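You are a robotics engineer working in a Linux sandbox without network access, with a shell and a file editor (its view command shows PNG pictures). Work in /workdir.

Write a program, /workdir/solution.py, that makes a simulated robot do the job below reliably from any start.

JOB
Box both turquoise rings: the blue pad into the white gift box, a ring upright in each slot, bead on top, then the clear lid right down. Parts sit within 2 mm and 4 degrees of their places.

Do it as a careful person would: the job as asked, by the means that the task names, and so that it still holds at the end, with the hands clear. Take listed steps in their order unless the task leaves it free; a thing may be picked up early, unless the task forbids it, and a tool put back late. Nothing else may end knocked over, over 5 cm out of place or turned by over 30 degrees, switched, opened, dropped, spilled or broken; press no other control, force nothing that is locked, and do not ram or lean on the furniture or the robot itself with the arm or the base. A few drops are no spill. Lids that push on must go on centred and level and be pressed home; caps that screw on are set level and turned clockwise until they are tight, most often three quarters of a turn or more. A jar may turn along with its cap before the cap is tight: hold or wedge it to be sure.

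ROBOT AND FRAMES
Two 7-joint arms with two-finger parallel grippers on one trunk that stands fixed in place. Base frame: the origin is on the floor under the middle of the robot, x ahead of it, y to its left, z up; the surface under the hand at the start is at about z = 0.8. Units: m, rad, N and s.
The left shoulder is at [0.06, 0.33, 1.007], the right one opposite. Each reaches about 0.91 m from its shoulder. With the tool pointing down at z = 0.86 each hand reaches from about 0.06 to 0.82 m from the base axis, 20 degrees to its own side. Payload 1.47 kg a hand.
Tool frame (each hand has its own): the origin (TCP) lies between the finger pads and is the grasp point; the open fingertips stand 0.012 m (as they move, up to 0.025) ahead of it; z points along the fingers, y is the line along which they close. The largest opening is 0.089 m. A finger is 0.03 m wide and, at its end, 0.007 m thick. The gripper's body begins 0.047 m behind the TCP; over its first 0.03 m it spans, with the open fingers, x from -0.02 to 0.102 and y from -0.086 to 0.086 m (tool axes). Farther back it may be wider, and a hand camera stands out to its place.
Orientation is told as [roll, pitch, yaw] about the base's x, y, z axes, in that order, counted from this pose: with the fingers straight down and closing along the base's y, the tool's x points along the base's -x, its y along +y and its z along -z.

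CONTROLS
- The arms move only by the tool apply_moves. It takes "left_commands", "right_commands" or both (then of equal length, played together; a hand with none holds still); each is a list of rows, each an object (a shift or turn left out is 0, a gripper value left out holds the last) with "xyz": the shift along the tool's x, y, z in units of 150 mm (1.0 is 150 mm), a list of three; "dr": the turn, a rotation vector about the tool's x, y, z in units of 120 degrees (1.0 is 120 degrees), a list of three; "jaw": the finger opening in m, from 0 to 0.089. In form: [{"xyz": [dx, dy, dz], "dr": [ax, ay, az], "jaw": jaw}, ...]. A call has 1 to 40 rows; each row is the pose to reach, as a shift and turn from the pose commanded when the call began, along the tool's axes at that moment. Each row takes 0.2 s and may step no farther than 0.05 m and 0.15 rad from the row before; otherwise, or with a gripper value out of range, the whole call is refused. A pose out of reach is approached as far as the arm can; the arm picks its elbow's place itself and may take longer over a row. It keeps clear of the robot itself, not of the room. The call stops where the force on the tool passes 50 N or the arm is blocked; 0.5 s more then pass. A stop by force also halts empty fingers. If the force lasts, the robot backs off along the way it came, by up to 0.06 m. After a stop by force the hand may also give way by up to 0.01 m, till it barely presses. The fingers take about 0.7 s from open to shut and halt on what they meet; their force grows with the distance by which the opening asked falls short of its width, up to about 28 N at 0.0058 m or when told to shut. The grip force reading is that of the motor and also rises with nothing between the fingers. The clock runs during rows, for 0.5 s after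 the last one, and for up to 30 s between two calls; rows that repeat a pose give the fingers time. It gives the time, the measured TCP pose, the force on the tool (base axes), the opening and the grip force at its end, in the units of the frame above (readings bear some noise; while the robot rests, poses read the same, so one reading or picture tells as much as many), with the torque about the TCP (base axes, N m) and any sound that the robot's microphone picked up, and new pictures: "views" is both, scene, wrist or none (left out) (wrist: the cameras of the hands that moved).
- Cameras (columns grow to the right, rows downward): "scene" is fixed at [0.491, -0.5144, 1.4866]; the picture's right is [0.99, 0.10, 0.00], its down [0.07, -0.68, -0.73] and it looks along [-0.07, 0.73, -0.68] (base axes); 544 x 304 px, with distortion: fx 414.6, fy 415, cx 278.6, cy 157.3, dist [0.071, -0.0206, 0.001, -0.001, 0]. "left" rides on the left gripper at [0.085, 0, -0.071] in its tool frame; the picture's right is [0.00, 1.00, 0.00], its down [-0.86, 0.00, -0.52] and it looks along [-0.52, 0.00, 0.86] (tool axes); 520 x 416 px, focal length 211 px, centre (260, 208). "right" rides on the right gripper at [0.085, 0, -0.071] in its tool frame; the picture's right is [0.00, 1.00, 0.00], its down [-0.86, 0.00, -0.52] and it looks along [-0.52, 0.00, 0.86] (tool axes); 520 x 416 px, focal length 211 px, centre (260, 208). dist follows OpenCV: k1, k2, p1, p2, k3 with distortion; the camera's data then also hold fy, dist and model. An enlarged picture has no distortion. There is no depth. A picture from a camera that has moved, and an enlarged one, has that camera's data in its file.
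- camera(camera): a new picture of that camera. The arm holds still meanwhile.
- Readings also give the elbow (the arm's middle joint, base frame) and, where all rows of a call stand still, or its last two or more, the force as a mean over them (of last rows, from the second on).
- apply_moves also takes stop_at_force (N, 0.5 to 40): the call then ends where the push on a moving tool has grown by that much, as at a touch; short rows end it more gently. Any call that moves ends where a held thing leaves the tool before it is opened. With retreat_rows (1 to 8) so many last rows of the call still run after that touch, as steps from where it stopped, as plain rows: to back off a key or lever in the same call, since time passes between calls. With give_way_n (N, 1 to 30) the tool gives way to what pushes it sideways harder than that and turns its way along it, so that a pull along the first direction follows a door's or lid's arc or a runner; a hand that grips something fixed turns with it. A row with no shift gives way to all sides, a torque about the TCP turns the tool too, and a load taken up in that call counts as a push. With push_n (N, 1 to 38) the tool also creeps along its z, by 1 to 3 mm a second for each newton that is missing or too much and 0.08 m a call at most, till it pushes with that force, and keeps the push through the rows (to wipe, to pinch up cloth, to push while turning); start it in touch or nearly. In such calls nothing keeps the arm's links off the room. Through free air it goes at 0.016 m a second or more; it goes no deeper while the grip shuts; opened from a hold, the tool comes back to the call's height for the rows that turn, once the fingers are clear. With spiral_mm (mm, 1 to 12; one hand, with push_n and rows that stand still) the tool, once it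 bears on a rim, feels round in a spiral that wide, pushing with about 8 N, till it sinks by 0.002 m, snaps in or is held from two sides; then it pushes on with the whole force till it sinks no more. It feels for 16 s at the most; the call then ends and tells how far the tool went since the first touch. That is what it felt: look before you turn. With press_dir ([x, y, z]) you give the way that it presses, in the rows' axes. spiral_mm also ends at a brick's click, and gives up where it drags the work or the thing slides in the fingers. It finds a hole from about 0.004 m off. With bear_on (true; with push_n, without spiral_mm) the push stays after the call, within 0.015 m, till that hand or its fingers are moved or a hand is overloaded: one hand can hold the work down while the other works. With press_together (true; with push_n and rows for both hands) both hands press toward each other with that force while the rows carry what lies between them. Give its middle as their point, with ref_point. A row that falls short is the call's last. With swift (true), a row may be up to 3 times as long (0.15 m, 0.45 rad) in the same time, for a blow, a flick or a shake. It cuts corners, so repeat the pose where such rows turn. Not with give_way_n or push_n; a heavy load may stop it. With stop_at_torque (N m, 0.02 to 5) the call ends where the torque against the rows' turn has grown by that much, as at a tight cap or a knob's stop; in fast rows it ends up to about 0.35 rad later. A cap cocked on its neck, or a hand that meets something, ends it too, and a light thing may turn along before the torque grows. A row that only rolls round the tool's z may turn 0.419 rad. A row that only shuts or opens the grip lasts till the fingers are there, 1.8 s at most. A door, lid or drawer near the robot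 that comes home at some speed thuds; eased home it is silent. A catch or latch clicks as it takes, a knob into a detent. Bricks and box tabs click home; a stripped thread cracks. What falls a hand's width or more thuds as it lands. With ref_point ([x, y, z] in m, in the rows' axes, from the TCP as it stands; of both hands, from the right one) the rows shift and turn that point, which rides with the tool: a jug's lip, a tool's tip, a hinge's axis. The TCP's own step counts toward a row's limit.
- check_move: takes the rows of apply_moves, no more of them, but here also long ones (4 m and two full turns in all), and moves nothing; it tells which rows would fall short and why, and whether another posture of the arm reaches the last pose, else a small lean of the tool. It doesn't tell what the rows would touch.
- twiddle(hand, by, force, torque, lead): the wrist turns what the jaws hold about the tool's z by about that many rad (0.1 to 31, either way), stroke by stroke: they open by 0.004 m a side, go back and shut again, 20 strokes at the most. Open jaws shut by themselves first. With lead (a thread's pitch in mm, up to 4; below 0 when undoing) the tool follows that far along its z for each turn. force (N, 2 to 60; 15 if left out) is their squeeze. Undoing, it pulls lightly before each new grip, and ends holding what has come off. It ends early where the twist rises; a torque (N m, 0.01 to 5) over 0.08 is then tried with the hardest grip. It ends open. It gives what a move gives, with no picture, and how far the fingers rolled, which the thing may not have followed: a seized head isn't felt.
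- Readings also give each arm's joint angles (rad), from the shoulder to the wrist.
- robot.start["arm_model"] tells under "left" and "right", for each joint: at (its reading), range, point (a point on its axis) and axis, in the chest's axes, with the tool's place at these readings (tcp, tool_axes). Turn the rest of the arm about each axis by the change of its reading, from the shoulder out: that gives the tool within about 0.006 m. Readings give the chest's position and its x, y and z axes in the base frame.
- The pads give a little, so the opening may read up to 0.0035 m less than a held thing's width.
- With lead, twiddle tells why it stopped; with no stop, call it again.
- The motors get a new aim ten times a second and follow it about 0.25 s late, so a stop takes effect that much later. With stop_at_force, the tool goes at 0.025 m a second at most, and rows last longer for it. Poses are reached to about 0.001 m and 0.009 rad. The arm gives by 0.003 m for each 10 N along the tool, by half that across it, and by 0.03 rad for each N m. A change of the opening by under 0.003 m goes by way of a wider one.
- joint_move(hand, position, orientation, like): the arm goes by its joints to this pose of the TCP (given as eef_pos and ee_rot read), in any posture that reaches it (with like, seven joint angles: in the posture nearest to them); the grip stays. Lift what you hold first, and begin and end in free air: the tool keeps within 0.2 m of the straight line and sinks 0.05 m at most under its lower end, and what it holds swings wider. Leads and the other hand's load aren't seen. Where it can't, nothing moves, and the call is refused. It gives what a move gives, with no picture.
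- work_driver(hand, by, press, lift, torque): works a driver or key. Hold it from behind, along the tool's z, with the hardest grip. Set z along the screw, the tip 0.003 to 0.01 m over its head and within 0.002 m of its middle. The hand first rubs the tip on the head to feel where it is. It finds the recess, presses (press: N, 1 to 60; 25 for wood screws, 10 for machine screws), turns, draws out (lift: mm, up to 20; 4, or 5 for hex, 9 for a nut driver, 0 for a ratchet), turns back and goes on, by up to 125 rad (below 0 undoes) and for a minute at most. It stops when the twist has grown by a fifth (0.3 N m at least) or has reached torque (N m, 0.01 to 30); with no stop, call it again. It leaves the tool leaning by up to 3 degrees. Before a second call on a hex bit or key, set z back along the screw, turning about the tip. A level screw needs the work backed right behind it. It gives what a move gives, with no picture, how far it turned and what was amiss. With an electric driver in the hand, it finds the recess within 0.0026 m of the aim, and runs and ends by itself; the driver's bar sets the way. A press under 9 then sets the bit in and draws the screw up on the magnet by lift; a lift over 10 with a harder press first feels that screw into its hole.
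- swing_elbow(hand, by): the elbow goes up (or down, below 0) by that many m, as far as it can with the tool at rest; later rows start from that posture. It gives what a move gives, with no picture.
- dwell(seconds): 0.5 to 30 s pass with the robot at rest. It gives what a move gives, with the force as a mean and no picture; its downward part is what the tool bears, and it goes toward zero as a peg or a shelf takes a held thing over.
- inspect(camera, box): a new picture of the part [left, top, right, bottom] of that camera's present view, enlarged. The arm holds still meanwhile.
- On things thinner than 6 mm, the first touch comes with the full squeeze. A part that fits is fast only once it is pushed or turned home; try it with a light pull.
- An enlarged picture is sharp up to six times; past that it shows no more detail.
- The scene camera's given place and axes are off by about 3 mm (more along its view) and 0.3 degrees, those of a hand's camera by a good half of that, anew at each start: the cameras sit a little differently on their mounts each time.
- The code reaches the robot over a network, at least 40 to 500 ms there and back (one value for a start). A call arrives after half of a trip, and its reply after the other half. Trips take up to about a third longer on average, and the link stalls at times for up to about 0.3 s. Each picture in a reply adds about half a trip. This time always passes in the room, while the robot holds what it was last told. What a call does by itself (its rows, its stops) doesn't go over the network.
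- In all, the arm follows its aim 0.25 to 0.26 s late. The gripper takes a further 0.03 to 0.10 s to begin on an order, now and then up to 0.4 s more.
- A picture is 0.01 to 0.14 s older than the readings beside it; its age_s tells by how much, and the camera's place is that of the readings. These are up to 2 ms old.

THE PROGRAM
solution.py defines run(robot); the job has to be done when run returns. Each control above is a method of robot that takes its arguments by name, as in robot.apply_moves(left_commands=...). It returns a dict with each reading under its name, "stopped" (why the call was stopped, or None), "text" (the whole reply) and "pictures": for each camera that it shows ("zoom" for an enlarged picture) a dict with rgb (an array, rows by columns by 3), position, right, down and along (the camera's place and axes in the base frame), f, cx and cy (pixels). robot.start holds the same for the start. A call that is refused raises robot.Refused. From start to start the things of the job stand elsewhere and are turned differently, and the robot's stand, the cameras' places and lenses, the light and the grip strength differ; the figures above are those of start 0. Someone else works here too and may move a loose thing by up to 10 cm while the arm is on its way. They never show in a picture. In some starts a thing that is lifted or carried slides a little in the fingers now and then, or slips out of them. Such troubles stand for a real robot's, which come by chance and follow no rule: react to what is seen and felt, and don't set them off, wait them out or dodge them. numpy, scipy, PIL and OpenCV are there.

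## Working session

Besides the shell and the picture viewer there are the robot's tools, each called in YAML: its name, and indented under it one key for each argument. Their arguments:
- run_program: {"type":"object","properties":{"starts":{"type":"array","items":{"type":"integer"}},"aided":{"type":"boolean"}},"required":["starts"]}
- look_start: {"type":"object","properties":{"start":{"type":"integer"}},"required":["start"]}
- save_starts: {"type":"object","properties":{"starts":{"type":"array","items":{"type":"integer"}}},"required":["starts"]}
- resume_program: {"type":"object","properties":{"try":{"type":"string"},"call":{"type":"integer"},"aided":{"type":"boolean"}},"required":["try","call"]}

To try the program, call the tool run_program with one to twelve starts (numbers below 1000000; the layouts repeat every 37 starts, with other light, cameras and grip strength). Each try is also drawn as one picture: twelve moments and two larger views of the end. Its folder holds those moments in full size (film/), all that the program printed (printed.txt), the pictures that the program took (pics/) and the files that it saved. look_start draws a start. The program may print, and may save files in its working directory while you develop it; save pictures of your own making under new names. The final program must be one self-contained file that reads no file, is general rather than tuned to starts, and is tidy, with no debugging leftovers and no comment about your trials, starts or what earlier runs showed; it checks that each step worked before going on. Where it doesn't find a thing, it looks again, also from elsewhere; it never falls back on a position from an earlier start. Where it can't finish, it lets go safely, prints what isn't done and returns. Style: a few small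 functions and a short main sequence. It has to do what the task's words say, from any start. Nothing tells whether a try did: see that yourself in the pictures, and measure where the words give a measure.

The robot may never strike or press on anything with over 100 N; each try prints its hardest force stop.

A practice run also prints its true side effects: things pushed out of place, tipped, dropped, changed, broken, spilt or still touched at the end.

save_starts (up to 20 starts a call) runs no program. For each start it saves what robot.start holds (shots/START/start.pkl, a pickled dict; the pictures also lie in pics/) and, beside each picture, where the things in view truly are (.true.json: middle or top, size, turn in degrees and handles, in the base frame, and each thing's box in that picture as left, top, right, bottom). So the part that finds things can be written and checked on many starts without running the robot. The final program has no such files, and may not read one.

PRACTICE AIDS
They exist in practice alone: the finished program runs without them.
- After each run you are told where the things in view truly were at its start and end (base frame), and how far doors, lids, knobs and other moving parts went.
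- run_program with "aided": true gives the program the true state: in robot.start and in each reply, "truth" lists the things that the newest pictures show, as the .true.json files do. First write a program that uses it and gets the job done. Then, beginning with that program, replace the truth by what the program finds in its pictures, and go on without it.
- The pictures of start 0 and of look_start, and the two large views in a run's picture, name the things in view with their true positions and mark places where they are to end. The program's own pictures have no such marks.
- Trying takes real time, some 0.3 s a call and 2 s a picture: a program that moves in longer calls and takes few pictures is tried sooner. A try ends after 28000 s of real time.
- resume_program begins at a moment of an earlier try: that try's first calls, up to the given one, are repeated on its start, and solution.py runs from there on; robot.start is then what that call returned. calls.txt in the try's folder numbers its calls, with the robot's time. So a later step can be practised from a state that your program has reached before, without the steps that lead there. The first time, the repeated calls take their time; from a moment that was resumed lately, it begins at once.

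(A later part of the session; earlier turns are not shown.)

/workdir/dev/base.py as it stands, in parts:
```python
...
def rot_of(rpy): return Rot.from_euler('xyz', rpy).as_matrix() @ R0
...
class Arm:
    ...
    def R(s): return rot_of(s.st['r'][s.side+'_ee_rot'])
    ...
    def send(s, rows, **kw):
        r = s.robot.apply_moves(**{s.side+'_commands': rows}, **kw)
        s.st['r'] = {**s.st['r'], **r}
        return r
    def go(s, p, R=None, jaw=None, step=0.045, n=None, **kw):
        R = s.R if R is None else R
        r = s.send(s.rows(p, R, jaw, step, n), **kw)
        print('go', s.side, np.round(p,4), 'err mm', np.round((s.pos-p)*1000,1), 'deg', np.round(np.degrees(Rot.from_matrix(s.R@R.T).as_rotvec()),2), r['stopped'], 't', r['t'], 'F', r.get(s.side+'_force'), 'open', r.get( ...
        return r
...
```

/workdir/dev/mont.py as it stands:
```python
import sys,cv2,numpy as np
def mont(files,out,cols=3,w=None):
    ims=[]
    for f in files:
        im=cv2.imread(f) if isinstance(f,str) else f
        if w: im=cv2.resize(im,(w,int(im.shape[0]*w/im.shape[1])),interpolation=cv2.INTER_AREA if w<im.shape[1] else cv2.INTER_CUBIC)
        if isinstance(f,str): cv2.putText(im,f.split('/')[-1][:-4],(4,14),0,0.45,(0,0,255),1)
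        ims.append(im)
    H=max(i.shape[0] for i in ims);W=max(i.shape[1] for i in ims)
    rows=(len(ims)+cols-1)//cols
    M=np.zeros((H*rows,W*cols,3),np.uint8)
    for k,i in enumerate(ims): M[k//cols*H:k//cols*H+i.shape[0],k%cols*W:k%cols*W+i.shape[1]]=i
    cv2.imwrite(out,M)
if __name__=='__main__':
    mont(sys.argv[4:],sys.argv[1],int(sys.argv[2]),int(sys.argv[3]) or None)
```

run_program:
  starts: [2]
  aided: true

```text
start 2: the program ran to its end; ended at 26 s after 47 calls; force stops 0; side effects: none; picture: runs/005_start2/film.png
truly, at the start (base frame, m): gift box middle [0.609, -0.031, 0.809], turned 61.0 degrees; slotted pad middle [0.53, 0.074, 0.81], turned -101.0 degrees; turquoise ring middle [0.433, -0.117, 0.813], turned 62.0 degrees; turquoise ring middle [0.47, -0.057, 0.813], turned 18.0 degrees; clear lid middle [0.533, -0.144, 0.817], turned -166.0 degrees; ring holder middle [0.47, -0.017, 0.809], turned -90.0 degrees; side nippers middle [0.476, -0.394, 0.806], turned 92.0 degrees; side nippers handle middle [0.514, -0.399, 0.806], turned to 25.0 degrees (shut 25.0, open 0.0); drying cloth middle [0.551, 0.253, 0.801]; round-nose pliers handle middle [0.674, -0.4, 0.806], turned to 18.3 degrees (shut 18.0, open 0.0); round-nose pliers middle [0.704, -0.374, 0.805], turned -32.0 degrees
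truly, at the end (base frame, m): gift box middle [0.609, -0.031, 0.809], turned 61.0 degrees; slotted pad middle [0.53, 0.074, 0.81], turned -101.0 degrees; turquoise ring middle [0.433, -0.117, 0.813], turned 62.0 degrees; turquoise ring middle [0.47, -0.057, 0.813], turned 18.0 degrees; clear lid middle [0.559, -0.187, 0.817], turned -167.0 degrees; ring holder middle [0.47, -0.017, 0.809], turned -90.0 degrees; drying cloth middle [0.551, 0.253, 0.801]; buffing block middle [0.796, -0.114, 0.824]; wooden block middle [0.806, -0.124, 0.808], turned -86.0 degrees; side nippers handle middle [0.514, -0.399, 0.806], turned to 25.0 degrees (shut 25.0, open 0.0); silver wire spool middle [0.811, -0.272, 0.828], turned -90.0 degrees; round-nose pliers middle [0.704, -0.374, 0.805], turned -32.0 degrees
truly, parts that move: side nippers handle turns from 25 (shut) to 0 (open) degrees: 25 at the start, 25 to 25 on the way, 25 at the end; round-nose pliers handle turns from 18 (shut) to 0 (open) degrees: 18.3 at the start, 18.3 to 18.3 on the way, 18.3 at the end
.0 F [0.2, 0.4, -0.4] open 0.045
0.045 0.1
go right [ 0.5008 -0.1717  0.8995] err mm [0. 0. 0.] deg [0. 0. 0.] None t 6.1 F [-0.1, 0.6, -0.8] open 0.0202
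0.0202 0.0
go right [ 0.5008 -0.1717  0.8995] err mm [0. 0. 0.] deg [0. 0. 0.] None t 7.2 F [-0.5, -0.6, -0.4] open 0.0111
0.0111 0.1
go right [ 0.5008 -0.1717  0.8995] err mm [0. 0. 0.] deg [0. 0. 0.] None t 8.3 F [0.6, 0.5, -0.4] open 0.0001
0.0001 16.9
go right [ 0.52 -0.15  0.88] err mm [ 0.5  0.  -0.9] deg [-0.06  0.2  -0.29] None t 9.8 F [-0.1, -0.2, -0.1] open 0.0001
go right [ 0.52 -0.15  0.88] err mm [ 0.   0.7 -0.2] deg [-0.09  0.09  0.23] None t 10.6 F [-1.1, -0.2, -0.2] open 0.0001
go right [ 0.52 -0.15  0.88] err mm [-0.8  0.3  1.2] deg [ 0.38 -0.12 -0.29] None t 11.3 F [-0.4, 0.3, 0.4] open 0.0001
go right [ 0.52 -0.15  0.88] err mm [ 0.   0.  -0.2] deg [-0.36 -0.19  0.17] None t 12.1 F [-0.3, 0.3, -0.6] open 0.0001
go right [ 0.52 -0.15  0.88] err mm [-0.5  0.5  0.9] deg [-0.08  0.14  0.17] None t 12.9 F [-0.8, -0.8, -0.5] open 0.0001
go right [ 0.52 -0.15  0.88] err mm [ 0.2  0.  -0.8] deg [-0.08  0.14 -0.29] None t 13.6 F [-0.2, 0.0, 0.5] open 0.0001
go right [ 0.52  -0.15   0.878] err mm [ 0.  -0.2  0.6] deg [ 0.35 -0.23  0.23] None t 14.4 F [-0.1, -0.8, 0.0] open 0.0001
go right [ 0.52  -0.15   0.876] err mm [-0.7 -0.6 -0.6] deg [-0.15  0.29 -0.17] None t 15.2 F [0.3, -1.3, 0.3] open 0.0001
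go right [ 0.52  -0.15   0.874] err mm [0.5 0.6 0.2] deg [-0.08 -0.27  0.17] None t 15.9 F [0.8, -0.9, -0.7] open 0.0001
go right [ 0.52  -0.15   0.872] err mm [-0.4  0.2  0.2] deg [-0.08 -0.27  0.17] None t 16.7 F [-1.0, -0.9, 0.1] open 0.0001
[0.5197, -0.1499, 0.8723] [0.0, -0.005, -0.298]
go right [ 0.5  -0.02  1.  ] err mm [ 2.1 -0.2  2.1] deg [-0.17  0.29 -0.11] None t 19.8 F [-0.1, 0.2, -0.7] open 0.0001
every row is in reach
go left [0.47 0.2  1.03] err mm [-0.8 -0.1  0.9] deg [-0.11  0.11 -0.11] None t 21.3 F [0.6, -0.3, 0.8] open 0.0887
go right [ 0.5022 -0.0201  1.0018] err mm [-0.3  0.   0. ] deg [0. 0. 0.] None t 22.1 F [-0.1, 0.3, 0.2] open 0.0001
[-56.48743893 280.18200834]
go right [ 0.5019 -0.0201  1.0018] err mm [0.  0.1 0. ] deg [0. 0. 0.] None t 23.3 F [1.3, 0.6, 0.4] open 0.0111
[-56.2890235  280.03181466]
go right [ 0.5019 -0.02    1.0018] err mm [0. 0. 0.] deg [0. 0. 0.] None t 24.7 F [-0.5, -0.9, -0.4] open 0.0449
[-56.31453977 280.05189729]
go right [ 0.5019 -0.02    1.0018] err mm [0. 0. 0.] deg [0. 0. 0.] None t 26.2 F [0.3, 0.6, -0.3] open 0.089
[-56.31453977 280.05189729]
```

```bash
cd /workdir; head -c 1500 runs/005_start2/printed.txt; ls runs/005_start2/pics | grep png | tr '\n' ' '; P=runs/005_start2/pics; python3 dev/mont.py view/a.png 3 520 $(ls $P/*_zoom.png | head -11)
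```

```text
{'stopped': None, 'text': 'right hand would fall short: row 1 (row 1: the arm is stretched; short by 0.067 m and 0.0 rad; no clear posture reaches the last pose from here; it does with the tool turned by [0.367, -0.367, 0.0] rad about the base axes)', 'right hand would fall short': 'row 1 (row 1: the arm is stretched; short by 0.067 m and 0.0 rad; no clear posture reaches the last pose from here; it does with the tool turned by [0.367, -0.367, 0.0] rad about the base axes)', 'pictures': {}}
{'stopped': None, 'text': 'every row is in reach', 'every row is in reach': '', 'pictures': {}}
{'stopped': None, 'text': 'right hand would fall short: row 3 (row 3: joint 7 at its end (1 is at the shoulder); short by 0.086 m and 0.349 rad; another posture of the arm reaches the last pose)', 'right hand would fall short': 'row 3 (row 3: joint 7 at its end (1 is at the shoulder); short by 0.086 m and 0.349 rad; another posture of the arm reaches the last pose)', 'pictures': {}}
go right [ 0.5  -0.17  0.9 ] err mm [ 1.5 -1.8 -0.4] deg [0.08 0.15 0.06] None t 2.0 F [0.1, -0.4, 0.9] open 0.0889
go right [ 0.5015 -0.1718  0.8996] err mm [-0.7  0.1 -0.2] deg [ 0.07 -0.23  0.11] None t 2.8 F [0.0, -0.3, 0.6] open 0.0889
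0.0889 0.1
go right [ 0.5008 -0.1717  0.8994] err mm [0.  0.  0.1] deg [0. 0. 0.] None t 3.9 F [0.7, 0.4, -0.4] open 0.0603
0.0603 0.2
go right [ 0.5008 -0.1717  0.8995] err mm [0. 0. 0.] deg [0. 0. 0.] None t 5.0 F [0.2, 0.4, -0.4] open 0.045
0.045 0.1
go right [ 0.5008 -0.1717  000_left.png 000_right.png 000_scene.png 005_right.png 006_zoom.png 007_right.png 008_zoom.png 009_right.png 010_zoom.png 012_right.png 013_zoom.png 014_right.png 015_zoom.png 016_right.png 017_zoom.png 018_zoom.png 037_left.png 038_scene.png 039_zoom.png 041_left.png 042_scene.png 043_zoom.png 045_left.png 046_scene.png 047_zoom.png 049_left.png 050_scene.png 051_zoom.png 
```

View /workdir/view/a.png

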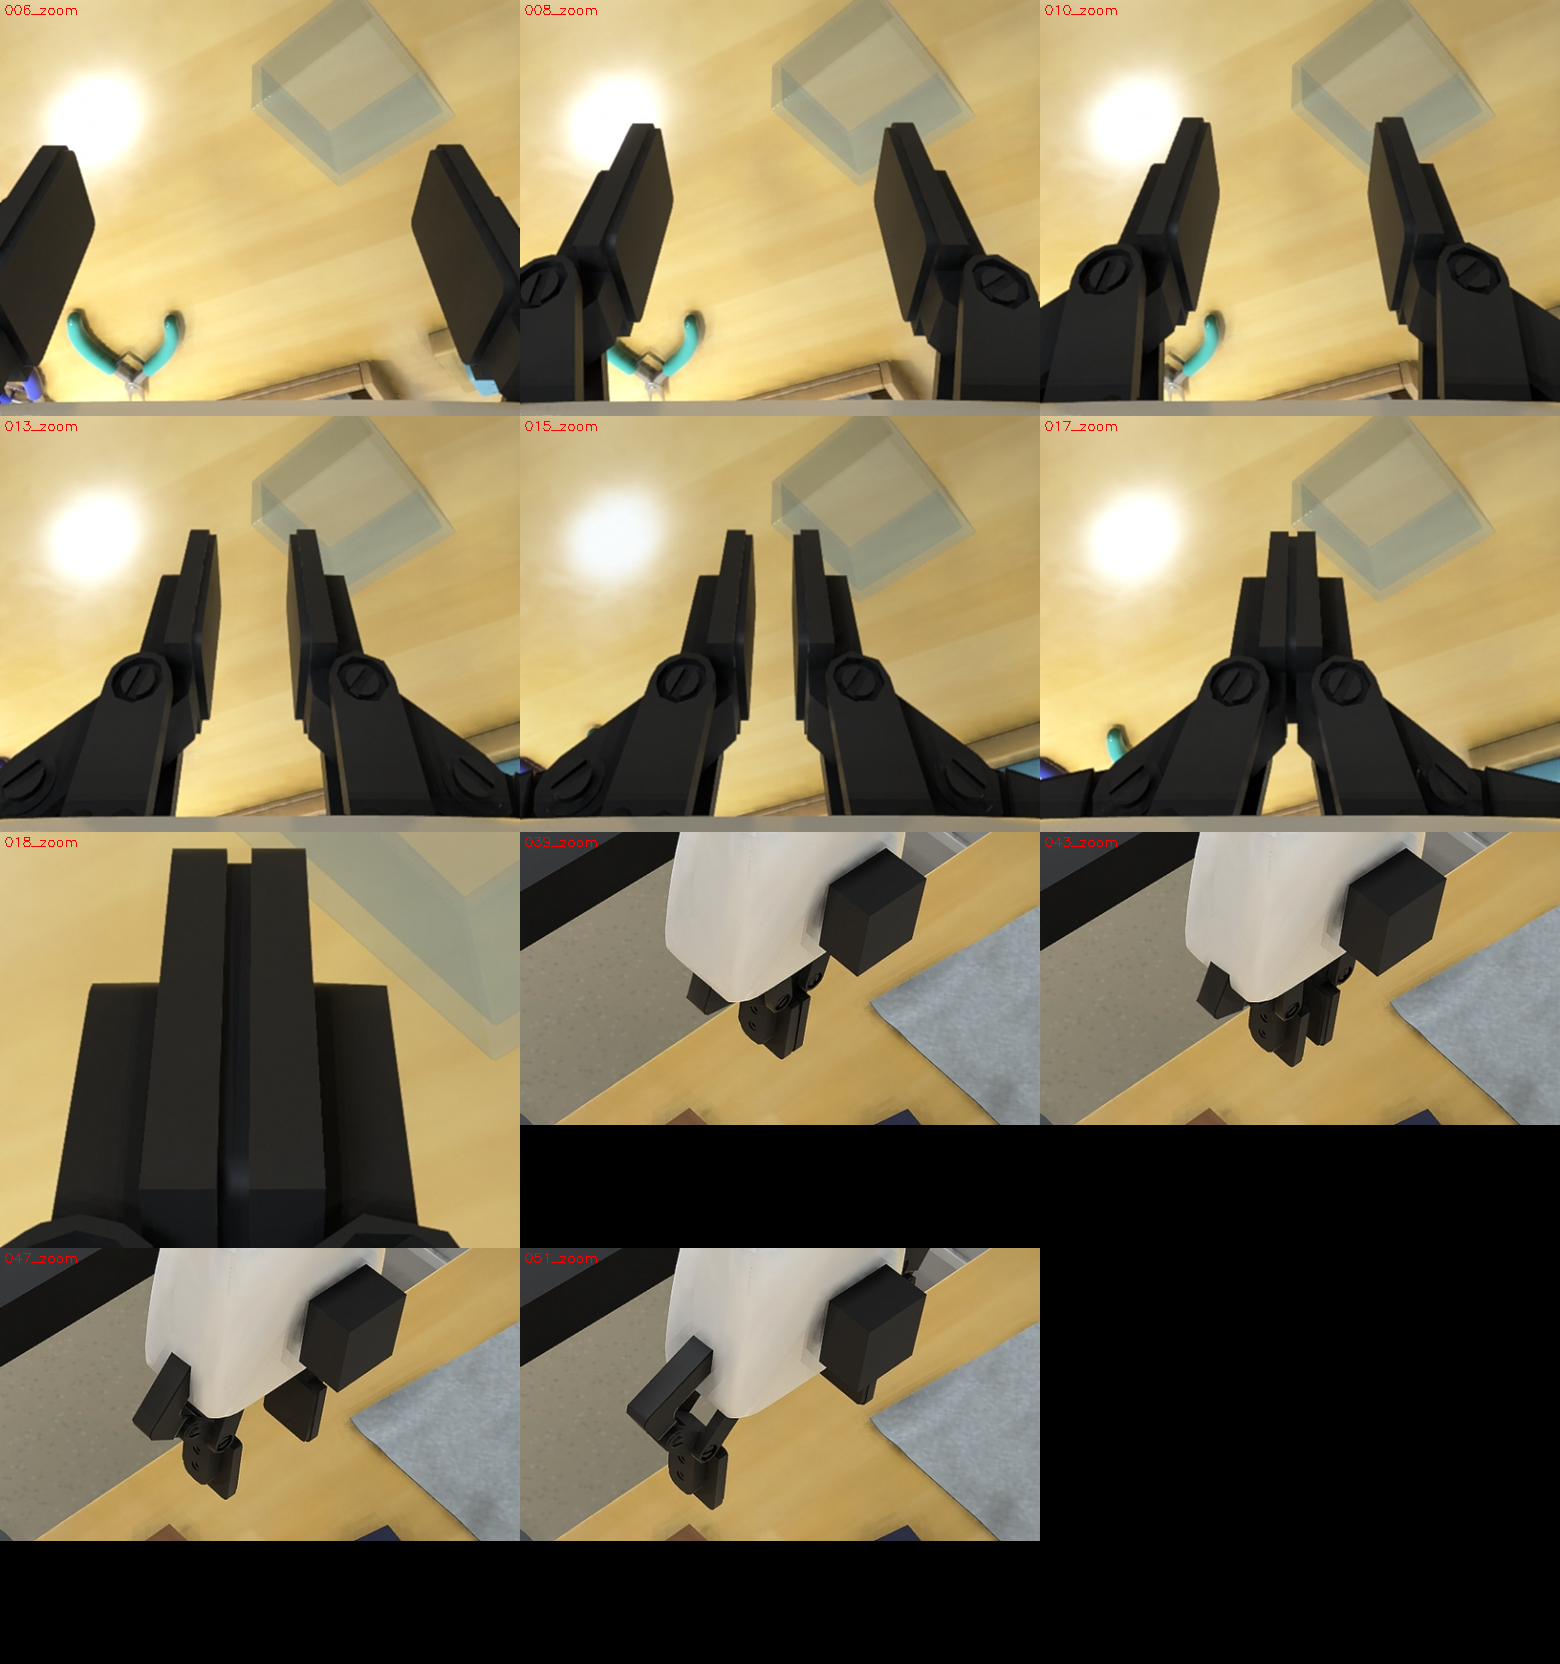

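```bash
cd /workdir; cat > dev/t1.py <<'E'
exec(open('dev/base.py').read())
for s in range(0,37,3):
    d=pickle.load(open(f'shots/{s}/start.pkl','rb'))
    for side in ('left','right'):
        p=d['pictures'][side]; R=rot_of(d[side+'_ee_rot']); t=np.array(d[side+'_eef_pos'])
        print(s,side,np.round(R.T@(p['position']-t)*1000,1),np.round(R.T@p['along'],4),np.round(R.T@p['right'],4),p['f'],p['cx'],p['cy'],p['rgb'].shape,p.get('dist'), d[side+'_opening'], d[side+'_joint angles'][6])
    p=d['pictures']['scene'];print('   scene',p['f'],p['rgb'].shape,p.get('dist'),p.get('model'))
E
python3 dev/t1.py; python3 -c "
import pickle,cv2,numpy as np
ims=[]
for s in (4,5,8,9,16,22,24,31,36):
    d=pickle.load(open(f'shots/{s}/start.pkl','rb'))
    im=d['pictures']['right']['rgb'][:,:,::-1].copy()
    cv2.putText(im,str(s),(5,20),0,0.7,(0,0,255),2)
    ims.append(im)
cv2.imwrite(f'view/a.png',np.vstack([np.hstack(ims[i*3:i*3+3]) for i in range(3)]))
"
```

```text
0 left [ 85.5  -1.  -70. ] [-5.159e-01  6.000e-04  8.568e-01] [ 5.e-04  1.e+00 -4.e-04] 210.6 260.0 208.0 (416, 520, 3) None 0.0886 -2.759
0 right [ 84.5   0.2 -71.2] [-5.159e-01  6.000e-04  8.566e-01] [ 8.e-04  1.e+00 -3.e-04] 210.6 260.0 208.0 (416, 520, 3) None 0.0886 -2.402
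   scene 414.6 (304, 544, 3) [ 0.071  -0.0206  0.001  -0.001   0.    ] radial
3 left [ 85.5   0.8 -69.7] [-5.174e-01  5.000e-04  8.557e-01] [ 1.e-04  1.e+00 -6.e-04] 210.6 260.0 208.0 (416, 520, 3) None 0.0888 -2.496
3 right [ 85.   -0.6 -71.5] [-5.165e-01 -1.000e-04  8.563e-01] [-7.e-04  1.e+00 -3.e-04] 210.6 260.0 208.0 (416, 520, 3) None 0.0888 -2.402
   scene 414.6 (304, 544, 3) [ 0.071  -0.0206  0.001  -0.001   0.    ] radial
6 left [ 84.8  -0.5 -69.8] [-5.182e-01  6.000e-04  8.552e-01] [0.0012 1.     0.    ] 210.6 260.0 208.0 (416, 520, 3) None 0.0888 -2.726
6 right [ 85.2   0.5 -71. ] [-5.181e-01  1.000e-04  8.554e-01] [9.e-04 1.e+00 5.e-04] 210.6 260.0 208.0 (416, 520, 3) None 0.0889 -2.403
   scene 414.6 (304, 544, 3) [ 0.071  -0.0206  0.001  -0.001   0.    ] radial
9 left [ 84.5   0.4 -70.1] [-0.5176 -0.0016  0.8557] [-2.0e-04  1.0e+00  1.7e-03] 210.6 260.0 208.0 (416, 520, 3) None 0.0889 -2.3
9 right [ 85.5  -0.1 -70.8] [-0.5176 -0.0017  0.8556] [-4.0e-04  1.0e+00  1.8e-03] 210.6 260.0 208.0 (416, 520, 3) None 0.0888 -2.436
   scene 402.5 (304, 544, 3) [ 0.071  -0.0206  0.001  -0.001   0.    ] radial
12 left [ 86.   -0.6 -70. ] [-0.5166 -0.0011  0.8562] [-2.8e-03  1.0e+00 -4.0e-04] 210.6 260.0 208.0 (416, 520, 3) None 0.0887 -2.457
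12 right [ 84.6   0.2 -70.8] [-0.517  -0.0019  0.856 ] [-3.3e-03  1.0e+00  2.0e-04] 210.6 260.0 208.0 (416, 520, 3) None 0.0887 -2.421
   scene 354.9 (304, 544, 3) [ 0.071  -0.0206  0.001  -0.001   0.    ] radial
15 left [ 84.3  -0.3 -69.8] [-0.5164  0.001   0.8563] [ 3.e-04  1.e+00 -1.e-03] 210.6 260.0 208.0 (416, 520, 3) None 0.0889 -2.475
15 right [ 85.2   0.5 -71.3] [-0.5169  0.0009  0.8561] [-1.e-04  1.e+00 -1.e-03] 210.6 260.0 208.0 (416, 520, 3) None 0.0889 -2.433
   scene 414.6 (304, 544, 3) [ 0.071  -0.0206  0.001  -0.001   0.    ] radial
18 left [ 84.2   0.2 -70.1] [-5.17e-01 -4.00e-04  8.56e-01] [-8.e-04  1.e+00 -1.e-04] 210.6 260.0 208.0 (416, 520, 3) None 0.0888 -2.431
18 right [ 85.5   0.3 -71.3] [-5.166e-01 -7.000e-04  8.562e-01] [-0.0015  1.      0.    ] 210.6 260.0 208.0 (416, 520, 3) None 0.0889 -2.449
   scene 399.3 (304, 544, 3) [ 0.071  -0.0206  0.001  -0.001   0.    ] radial
21 left [ 85.   -0.7 -69.8] [-0.5186  0.      0.855 ] [-9.e-04  1.e+00 -5.e-04] 210.6 260.0 208.0 (416, 520, 3) None 0.0886 -2.457
21 right [ 85.4   1.  -71.1] [-5.187e-01 -8.000e-04  8.549e-01] [-1.3e-03  1.0e+00  2.0e-04] 210.6 260.0 208.0 (416, 520, 3) None 0.0889 -2.428
   scene 414.6 (304, 544, 3) [ 0.071  -0.0206  0.001  -0.001   0.    ] radial
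24 left [ 85.6  -0.5 -69.9] [-5.174e-01 -4.000e-04  8.558e-01] [-9.e-04  1.e+00 -1.e-04] 210.6 260.0 208.0 (416, 520, 3) None 0.0889 -2.468
24 right [ 84.6   0.3 -71. ] [-5.175e-01 -8.000e-04  8.557e-01] [-1.1e-03  1.0e+00  2.0e-04] 210.6 260.0 208.0 (416, 520, 3) None 0.0887 -2.4
   scene 406.6 (304, 544, 3) [ 0.071  -0.0206  0.001  -0.001   0.    ] radial
27 left [ 85.1   0.7 -70. ] [-5.166e-01 -3.000e-04  8.562e-01] [-1.3e-03  1.0e+00 -5.0e-04] 210.6 260.0 208.0 (416, 520, 3) None 0.0888 -2.424
27 right [ 85.6  -0.3 -70.9] [-5.166e-01 -5.000e-04  8.562e-01] [-1.5e-03  1.0e+00 -2.0e-04] 210.6 260.0 208.0 (416, 520, 3) None 0.0886 -2.435
   scene 414.6 (304, 544, 3) [ 0.071  -0.0206  0.001  -0.001   0.    ] radial
30 left [ 84.7   0.4 -70.2] [-0.5165  0.001   0.8563] [ 4.e-04  1.e+00 -1.e-03] 210.6 260.0 208.0 (416, 520, 3) None 0.0887 -2.461
30 right [ 85.4  -0.3 -71.2] [-0.516   0.0021  0.8566] [ 0.002   1.     -0.0013] 210.6 260.0 208.0 (416, 520, 3) None 0.0888 -2.402
   scene 386.7 (304, 544, 3) [ 0.071  -0.0206  0.001  -0.001   0.    ] radial
33 left [ 84.5  -0.3 -69.9] [-0.5166 -0.0012  0.8562] [-6.0e-04  1.0e+00  1.1e-03] 210.6 260.0 208.0 (416, 520, 3) None 0.0889 -2.435
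33 right [ 85.5   0.2 -71. ] [-5.171e-01 -5.000e-04  8.559e-01] [0.0013 1.     0.0014] 210.6 260.0 208.0 (416, 520, 3) None 0.089 -2.421
   scene 403.9 (304, 544, 3) [ 0.071  -0.0206  0.001  -0.001   0.    ] radial
36 left [ 84.8  -1.1 -69.7] [-5.175e-01  1.000e-04  8.557e-01] [ 1.e-04  1.e+00 -1.e-04] 210.6 260.0 208.0 (416, 520, 3) None 0.0885 -2.344
36 right [ 85.    1.2 -71.4] [-5.171e-01 -5.000e-04  8.559e-01] [-7.e-04  1.e+00  3.e-04] 210.6 260.0 208.0 (416, 520, 3) None 0.0887 -2.468
   scene 414.6 (304, 544, 3) [ 0.071  -0.0206  0.001  -0.001   0.    ] radial
```

View /workdir/view/a.png

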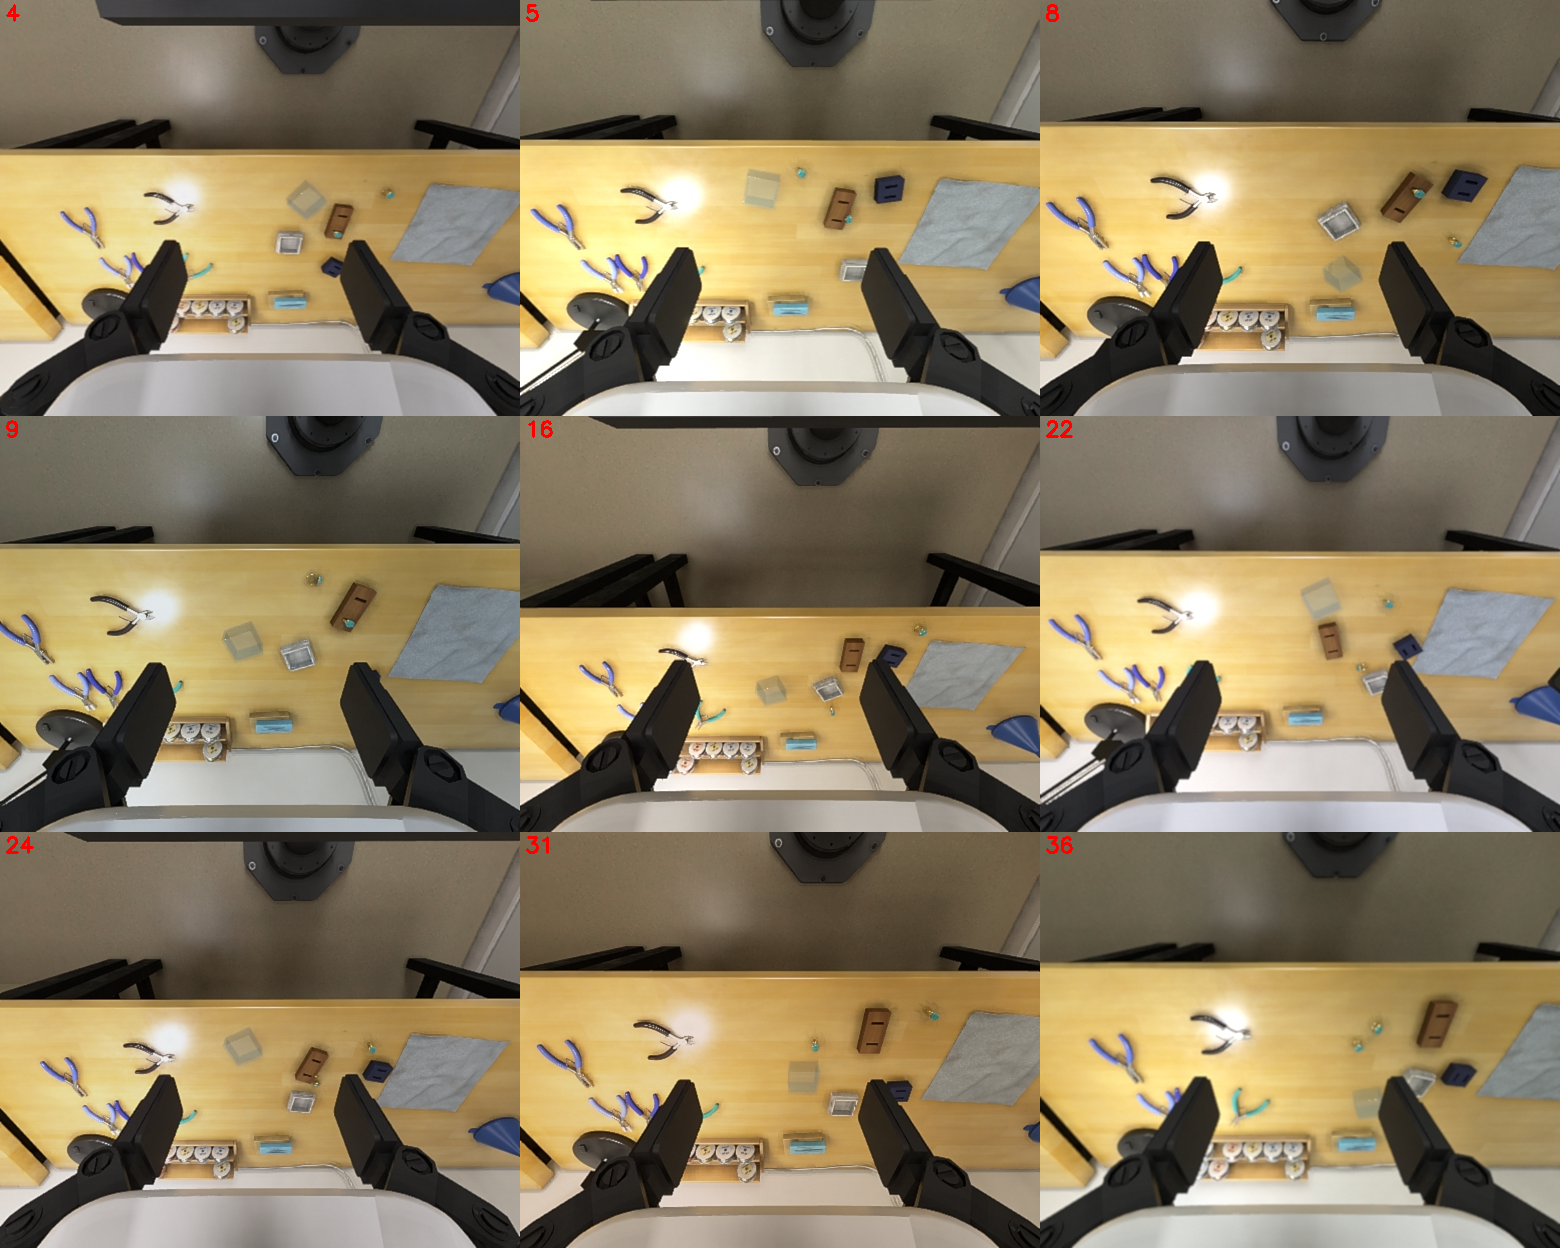

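```bash
cd /workdir; cat > dev/t1.py <<'E'
exec(open('dev/base.py').read())
log=pickle.load(open('runs/004_start0/log.pkl','rb'))
for name,r,z in log:
    for side in r['pictures']:
        p=r['pictures'][side]; R=rot_of(r[side+'_ee_rot']); t=np.array(r[side+'_eef_pos'])
        zp=z['pictures']['zoom']
        print(name,side,np.round(R.T@(p['position']-t)*1000,1),np.round(R.T@p['along'],4),np.round(R.T@p['right'],4),np.round(p['position']-t-R@[0.085,0,-0.0705],4), r[side+'_ee_rot'][2], np.round((zp['position']-p['position'])*1000,1), zp['f'],zp['cx'],zp['cy'])
print([k for k in z])
E
python3 dev/t1.py
```

```text
turquoise ring right [ 84.5  -0.2 -71.1] [-0.5164  0.0021  0.8563] [ 0.0014  1.     -0.0016] [0.0006 0.0001 0.0006] 0.628 [ 0.8 -0.3  0.2] 1369.0 286.0 -6.5
turquoise ring right [ 84.5  -0.3 -71.1] [-5.172e-01  7.000e-04  8.559e-01] [-3.e-04  1.e+00 -1.e-03] [0.0004 0.0003 0.0006] 1.224 [-0.1  0.4  0. ] 1369.0 247.0 0.0
turquoise ring right [ 84.6  -0.7 -71.3] [-0.5165  0.002   0.8563] [ 5.e-04  1.e+00 -2.e-03] [0.0008 0.0001 0.0008] 1.224 [-0.1  0.   0. ] 1369.0 253.5 0.0
clear lid right [ 84.7   0.5 -71.2] [-5.157e-01 -5.000e-04  8.567e-01] [3.e-04 1.e+00 8.e-04] [0.0006 0.0002 0.0007] -0.658 [ 0.2 -0.3  0.2] 608.5 268.7 101.1
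clear lid right [ 84.6   0.5 -70.9] [-5.161e-01  6.000e-04  8.565e-01] [ 7.e-04  1.e+00 -4.e-04] [0.0003 0.0005 0.0004] 0.119 [-0.1  0.3 -0.2] 608.5 262.9 101.1
clear lid right [ 84.5  -0.5 -71.3] [-0.5164  0.0021  0.8563] [ 0.0013  1.     -0.0018] [0.0006 0.0001 0.0008] 0.909 [ 0.  -0.3 -0.2] 608.5 262.9 101.1
gift box left [ 84.9  -0.3 -69.6] [-5.17e-01 -8.00e-04  8.56e-01] [8.0e-04 1.0e+00 1.4e-03] [-0.0002 -0.0003 -0.0009] -1.042 [-0.2 -0.2 -0.2] 608.5 236.9 182.0
gift box left [ 85.1  -0.8 -70. ] [-5.155e-01  2.000e-04  8.568e-01] [1.4e-03 1.0e+00 5.0e-04] [-0.0004 -0.0006 -0.0005] -0.407 [0.  0.2 0. ] 608.5 260.0 118.4
gift box left [ 85.7  -0.4 -70.1] [-5.159e-01  5.000e-04  8.566e-01] [ 7.0000e-04  1.0001e+00 -2.0000e-04] [-0.0005 -0.0007 -0.0004] 0.391 [0.  0.3 0. ] 608.5 260.0 115.6
slotted pad left [ 85.4  -0.7 -70. ] [-5.161e-01  1.000e-04  8.565e-01] [4.e-04 1.e+00 1.e-04] [-0.0006 -0.0006 -0.0005] -0.281 [ 0.1  0.  -0.3] 782.3 248.9 81.7
slotted pad left [ 85.7  -0.3 -70.1] [-0.5165  0.001   0.8563] [ 1.1000e-03  1.0001e+00 -5.0000e-04] [-0.0004 -0.0006 -0.0004] 0.506 [-0.1  0.4  0.3] 782.3 263.7 85.4
slotted pad left [ 85.9   0.3 -69.9] [-0.5164  0.0012  0.8563] [ 7.000e-04  9.999e-01 -9.000e-04] [-0.0005 -0.0007 -0.0006] 1.292 [-0.8  0.2 -0.1] 782.3 260.0 81.7
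ring holder left [ 84.7  -0.4 -69.7] [-5.163e-01  3.000e-04  8.565e-01] [1.3e-03 1.0e+00 4.0e-04] [-0.0001 -0.0005 -0.0008] -0.782 [0.  0.2 0. ] 497.8 257.6 134.7
ring holder left [ 85.3  -0.6 -69.8] [-5.150e-01  6.000e-04  8.573e-01] [ 3.e-04  1.e+00 -5.e-04] [-0.0003 -0.0006 -0.0007] 0.0 [ 0.4 -0.1 -0.2] 497.8 260.0 127.6
ring holder left [ 85.6   0.  -70. ] [-0.5159  0.001   0.8567] [ 1.0e-04  1.0e+00 -1.1e-03] [-0.0004 -0.0004 -0.0005] 0.784 [-0.1  0.2  0.1] 497.8 262.4 130.0
['stopped', 'text', '2.36 times; it has an f, cx and cy of its own', 'truth', 'pictures']
```

```bash
cd /workdir; cat > dev/explore3.py <<'E'
def run(robot):
    st = {'r': dict(robot.start)}
    R = Arm(robot,'right',st)
    R.go([0.55,-0.10,0.90], rot_of([0,0,-0.3]))
    def rd(r): return np.r_[np.array(r['right_eef_pos'])*1000, np.degrees(r['right_ee_rot'])]
    r = robot.dwell(seconds=1); st['r'].update(r)
    p0 = rd(r); Rm = R.R.copy(); cum = np.zeros(3); out=[]
    seq = [(0,0,0)]+[(0.3,0,0)]*6+[(-0.3,0,0)]*6+[(0,0.3,0)]*5+[(0,-1,0)]*3+[(0,1,0)]*3+[(0,0,-1)]*5+[(0,0,0.1)]*4+[(0,0,-10)]*2+[(0,0,10)]*2+[(20,0,0),(-20,0,0)]*2
    for d in seq:
        d=np.array(d,float); cum+=d
        r = R.send([{'xyz':(Rm.T@d/150).tolist()}])
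        r2 = robot.dwell(seconds=0.5)
        print(d, 'end', np.round(rd(r)-p0-np.r_[cum,0,0,0],2), 'later', np.round(rd(r2)-p0-np.r_[cum,0,0,0],2))
    for k in range(3):
        r = R.send([{'xyz':(Rm.T@np.array([0,0,-j*1.0])/150).tolist()} for j in range(1,6)], stop_at_force=5); cum+=[0,0,-5]
        print('slow', np.round(rd(r)-p0-np.r_[cum,0,0,0],2))
E
cat dev/base.py dev/explore3.py > solution.py
```

```text
(no output)
```

run_program:
  starts: [0]

```text
start 0: the program ran to its end; ended at 92 s after 87 calls; force stops 0; side effects: none; picture: runs/006_start0/film.png
truly, at the start (base frame, m): gift box middle [0.605, 0.083, 0.809], turned 157.0 degrees; slotted pad middle [0.649, 0.195, 0.81], turned 29.0 degrees; turquoise ring middle [0.509, -0.08, 0.813], turned 36.0 degrees; turquoise ring middle [0.481, 0.007, 0.813], turned -51.0 degrees; clear lid middle [0.648, -0.022, 0.817], turned 7.0 degrees; ring holder middle [0.47, 0.083, 0.809], turned -90.0 degrees; drying cloth middle [0.551, 0.353, 0.801]; side nippers middle [0.477, -0.294, 0.806], turned 92.0 degrees; lamp shade middle [0.617, -0.393, 1.149], turned to 0.0 degrees (shut -40.0, open 40.0); side nippers handle middle [0.514, -0.299, 0.806], turned to 25.0 degrees (shut 25.0, open 0.0)
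truly, at the end (base frame, m): gift box middle [0.605, 0.083, 0.809], turned 157.0 degrees; slotted pad middle [0.649, 0.195, 0.81], turned 29.0 degrees; turquoise ring middle [0.509, -0.08, 0.813], turned 36.0 degrees; turquoise ring middle [0.481, 0.007, 0.813], turned -51.0 degrees; clear lid middle [0.648, -0.022, 0.817], turned 7.0 degrees; ring holder middle [0.47, 0.083, 0.809], turned -90.0 degrees; side nippers handle middle [0.514, -0.299, 0.806], turned to 25.0 degrees (shut 25.0, open 0.0); side nippers middle [0.477, -0.294, 0.806], turned 92.0 degrees; round-nose pliers middle [0.704, -0.274, 0.805], turned -32.0 degrees; round-nose pliers handle middle [0.674, -0.299, 0.806], turned to 18.3 degrees (shut 18.0, open 0.0); buffing block middle [0.796, -0.014, 0.824]; silver wire spool middle [0.811, -0.172, 0.828], turned -90.0 degrees; wooden block middle [0.806, -0.024, 0.808], turned -86.0 degrees; silver wire spool middle [0.811, -0.222, 0.828], turned -90.0 degrees; brass wire spool middle [0.851, -0.168, 0.853], turned -90.0 degrees; flat-nose pliers middle [0.689, -0.382, 0.805], turned -6.0 degrees
truly, parts that move: lamp shade turns from -40 (shut) to 40 (open) degrees: 0 at the start, 0 to 0 on the way, 0 at the end; side nippers handle turns from 25 (shut) to 0 (open) degrees: 25 at the start, 25 to 25 on the way, 25 at the end; round-nose pliers handle turns from 18 (shut) to 0 (open) degrees: 18.3 at the start, 18.3 to 18.3 on the way, 18.3 at the end
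. ]
[-0.3  0.   0. ] end [0.7 0.5 0.6 0.  0.  0. ] later [0.8 0.5 0.5 0.  0.  0. ]
[-0.3  0.   0. ] end [1.1 0.5 0.5 0.  0.  0. ] later [1.1 0.4 0.5 0.  0.  0. ]
[0.  0.3 0. ] end [1.1 0.1 0.5 0.  0.  0. ] later [1.1 0.2 0.5 0.  0.  0. ]
[0.  0.3 0. ] end [1.  0.9 0.6 0.  0.  0. ] later [1.1 0.8 0.6 0.  0.  0. ]
[0.  0.3 0. ] end [1.1 0.5 0.6 0.  0.  0. ] later [1.1 0.5 0.6 0.  0.  0. ]
[0.  0.3 0. ] end [1.1 0.2 0.6 0.  0.  0. ] later [1.1 0.2 0.6 0.  0.  0. ]
[0.  0.3 0. ] end [0.7 0.9 0.6 0.  0.  0. ] later [0.7 0.9 0.5 0.  0.  0. ]
[ 0. -1.  0.] end [1.  0.5 0.5 0.  0.  0. ] later [0.9 0.6 0.5 0.  0.  0. ]
[ 0. -1.  0.] end [1.2 0.6 0.5 0.  0.  0. ] later [1.1 0.7 0.5 0.  0.  0. ]
[ 0. -1.  0.] end [1.2 0.6 0.6 0.  0.  0. ] later [1.1 0.8 0.6 0.  0.  0. ]
[0. 1. 0.] end [0.8 1.  0.6 0.  0.  0. ] later [0.9 0.9 0.5 0.  0.  0. ]
[0. 1. 0.] end [1.  0.9 0.6 0.  0.  0. ] later [1.1 0.9 0.5 0.  0.  0. ]
[0. 1. 0.] end [0.7 0.8 0.6 0.  0.  0. ] later [0.8 0.7 0.6 0.  0.  0. ]
[ 0.  0. -1.] end [0.7 1.  0.4 0.  0.  0. ] later [0.7 1.  0.5 0.  0.  0. ]
[ 0.  0. -1.] end [0.7 0.8 0.4 0.  0.  0. ] later [0.6 0.8 0.5 0.  0.  0. ]
[ 0.  0. -1.] end [0.6 0.8 1.5 0.  0.  0. ] later [0.6 0.8 1.5 0.  0.  0. ]
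[ 0.  0. -1.] end [1.  0.7 0.  0.  0.  0. ] later [1.  0.9 0.3 0.  0.  0. ]
[ 0.  0. -1.] end [1.3 0.9 0.3 0.  0.  0. ] later [1.3 1.  0.4 0.  0.  0. ]
[0.  0.  0.1] end [1.3 0.9 0.2 0.  0.  0. ] later [1.3 0.9 0.2 0.  0.  0. ]
[0.  0.  0.1] end [1.3 1.  0.1 0.  0.  0. ] later [1.3 0.9 0.1 0.  0.  0. ]
[0.  0.  0.1] end [1.3 1.  0.  0.  0.  0. ] later [1.3 1.  0.  0.  0.  0. ]
[0.  0.  0.1] end [1.  1.  1.1 0.  0.  0. ] later [1.  0.9 1.  0.  0.  0. ]
[  0.   0. -10.] end [1.4 0.5 0.7 0.  0.  0. ] later [1.1 0.6 0.5 0.  0.  0. ]
[  0.   0. -10.] end [0.7 0.5 0.6 0.  0.  0. ] later [0.6 0.5 0.5 0.  0.  0. ]
[ 0.  0. 10.] end [ 1.2  0.4 -0.   0.   0.   0. ] later [1.2 0.3 0.1 0.  0.  0. ]
[ 0.  0. 10.] end [1.7 0.  1.  0.  0.  0. ] later [1.9 0.1 1.  0.  0.  0. ]
[20.  0.  0.] end [1.  1.  0.6 0.  0.  0. ] later [0.7 0.5 0.4 0.  0.  0. ]
[-20.   0.   0.] end [ 1.4   0.6  -0.1   0.   -0.11  0.  ] later [ 1.6   0.7  -0.1   0.   -0.06  0.  ]
[20.  0.  0.] end [ 1.4   0.5   0.6   0.   -0.06  0.  ] later [ 0.9   0.6   0.3   0.   -0.06  0.  ]
[-20.   0.   0.] end [ 1.6   1.    0.1   0.   -0.11  0.  ] later [ 1.9   1.    0.1   0.   -0.06  0.  ]
slow [ 1.4   1.    1.    0.   -0.06  0.  ]
slow [ 1.2   0.3   0.1   0.   -0.06  0.  ]
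slow [ 0.8   1.    0.3   0.   -0.06  0.  ]
```

```bash
cd /workdir; cat $(ls -d runs/*/ | tail -1)printed.txt | tr -s ' '
```

```text
go right [ 0.55 -0.1 0.9 ] err mm [-0.7 -0.2 0.3] deg [ 0.08 0.27 -0.11] None t 2.1 F [0.8, -0.7, -0.1] open 0.0886
[0. 0. 0.] end [0. 0. 0. 0. 0. 0.] later [0. 0. 0. 0. 0. 0.]
[0.3 0. 0. ] end [ 0.7 0.2 -0.1 0. 0. 0. ] later [0.7 0.2 0. 0. 0. 0. ]
[0.3 0. 0. ] end [0.4 0.2 0. 0. 0. 0. ] later [0.4 0.2 0. 0. 0. 0. ]
[0.3 0. 0. ] end [0.1 0.2 0. 0. 0. 0. ] later [0.1 0.2 0. 0. 0. 0. ]
[0.3 0. 0. ] end [0.7 0.3 1.1 0. 0. 0. ] later [0.7 0.4 1.1 0. 0. 0. ]
[0.3 0. 0. ] end [0.4 0.4 1.1 0. 0. 0. ] later [0.4 0.4 1.1 0. 0. 0. ]
[0.3 0. 0. ] end [0.9 0.3 0.8 0. 0. 0. ] later [0.7 0.2 0.5 0. 0. 0. ]
[-0.3 0. 0. ] end [1. 0.2 0.6 0. 0. 0. ] later [1. 0.2 0.6 0. 0. 0. ]
[-0.3 0. 0. ] end [1.3 0.2 0.6 0. 0. 0. ] later [1.3 0.2 0.6 0. 0. 0. ]
[-0.3 0. 0. ] end [1.6 0.3 0.6 0. 0. 0. ] later [1.6 0.3 0.6 0. 0. 0. ]
[-0.3 0. 0. ] end [1.5 0.6 0.6 0. 0. 0. ] later [1.6 0.6 0.5 0. 0. 0. ]
[-0.3 0. 0. ] end [0.7 0.5 0.6 0. 0. 0. ] later [0.8 0.5 0.5 0. 0. 0. ]
[-0.3 0. 0. ] end [1.1 0.5 0.5 0. 0. 0. ] later [1.1 0.4 0.5 0. 0. 0. ]
[0. 0.3 0. ] end [1.1 0.1 0.5 0. 0. 0. ] later [1.1 0.2 0.5 0. 0. 0. ]
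[0. 0.3 0. ] end [1. 0.9 0.6 0. 0. 0. ] later [1.1 0.8 0.6 0. 0. 0. ]
[0. 0.3 0. ] end [1.1 0.5 0.6 0. 0. 0. ] later [1.1 0.5 0.6 0. 0. 0. ]
[0. 0.3 0. ] end [1.1 0.2 0.6 0. 0. 0. ] later [1.1 0.2 0.6 0. 0. 0. ]
[0. 0.3 0. ] end [0.7 0.9 0.6 0. 0. 0. ] later [0.7 0.9 0.5 0. 0. 0. ]
[ 0. -1. 0.] end [1. 0.5 0.5 0. 0. 0. ] later [0.9 0.6 0.5 0. 0. 0. ]
[ 0. -1. 0.] end [1.2 0.6 0.5 0. 0. 0. ] later [1.1 0.7 0.5 0. 0. 0. ]
[ 0. -1. 0.] end [1.2 0.6 0.6 0. 0. 0. ] later [1.1 0.8 0.6 0. 0. 0. ]
[0. 1. 0.] end [0.8 1. 0.6 0. 0. 0. ] later [0.9 0.9 0.5 0. 0. 0. ]
[0. 1. 0.] end [1. 0.9 0.6 0. 0. 0. ] later [1.1 0.9 0.5 0. 0. 0. ]
[0. 1. 0.] end [0.7 0.8 0.6 0. 0. 0. ] later [0.8 0.7 0.6 0. 0. 0. ]
[ 0. 0. -1.] end [0.7 1. 0.4 0. 0. 0. ] later [0.7 1. 0.5 0. 0. 0. ]
[ 0. 0. -1.] end [0.7 0.8 0.4 0. 0. 0. ] later [0.6 0.8 0.5 0. 0. 0. ]
[ 0. 0. -1.] end [0.6 0.8 1.5 0. 0. 0. ] later [0.6 0.8 1.5 0. 0. 0. ]
[ 0. 0. -1.] end [1. 0.7 0. 0. 0. 0. ] later [1. 0.9 0.3 0. 0. 0. ]
[ 0. 0. -1.] end [1.3 0.9 0.3 0. 0. 0. ] later [1.3 1. 0.4 0. 0. 0. ]
[0. 0. 0.1] end [1.3 0.9 0.2 0. 0. 0. ] later [1.3 0.9 0.2 0. 0. 0. ]
[0. 0. 0.1] end [1.3 1. 0.1 0. 0. 0. ] later [1.3 0.9 0.1 0. 0. 0. ]
[0. 0. 0.1] end [1.3 1. 0. 0. 0. 0. ] later [1.3 1. 0. 0. 0. 0. ]
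[0. 0. 0.1] end [1. 1. 1.1 0. 0. 0. ] later [1. 0.9 1. 0. 0. 0. ]
[ 0. 0. -10.] end [1.4 0.5 0.7 0. 0. 0. ] later [1.1 0.6 0.5 0. 0. 0. ]
[ 0. 0. -10.] end [0.7 0.5 0.6 0. 0. 0. ] later [0.6 0.5 0.5 0. 0. 0. ]
[ 0. 0. 10.] end [ 1.2 0.4 -0. 0. 0. 0. ] later [1.2 0.3 0.1 0. 0. 0. ]
[ 0. 0. 10.] end [1.7 0. 1. 0. 0. 0. ] later [1.9 0.1 1. 0. 0. 0. ]
[20. 0. 0.] end [1. 1. 0.6 0. 0. 0. ] later [0.7 0.5 0.4 0. 0. 0. ]
[-20. 0. 0.] end [ 1.4 0.6 -0.1 0. -0.11 0. ] later [ 1.6 0.7 -0.1 0. -0.06 0. ]
[20. 0. 0.] end [ 1.4 0.5 0.6 0. -0.06 0. ] later [ 0.9 0.6 0.3 0. -0.06 0. ]
[-20. 0. 0.] end [ 1.6 1. 0.1 0. -0.11 0. ] later [ 1.9 1. 0.1 0. -0.06 0. ]
slow [ 1.4 1. 1. 0. -0.06 0. ]
slow [ 1.2 0.3 0.1 0. -0.06 0. ]
slow [ 0.8 1. 0.3 0. -0.06 0. ]
```

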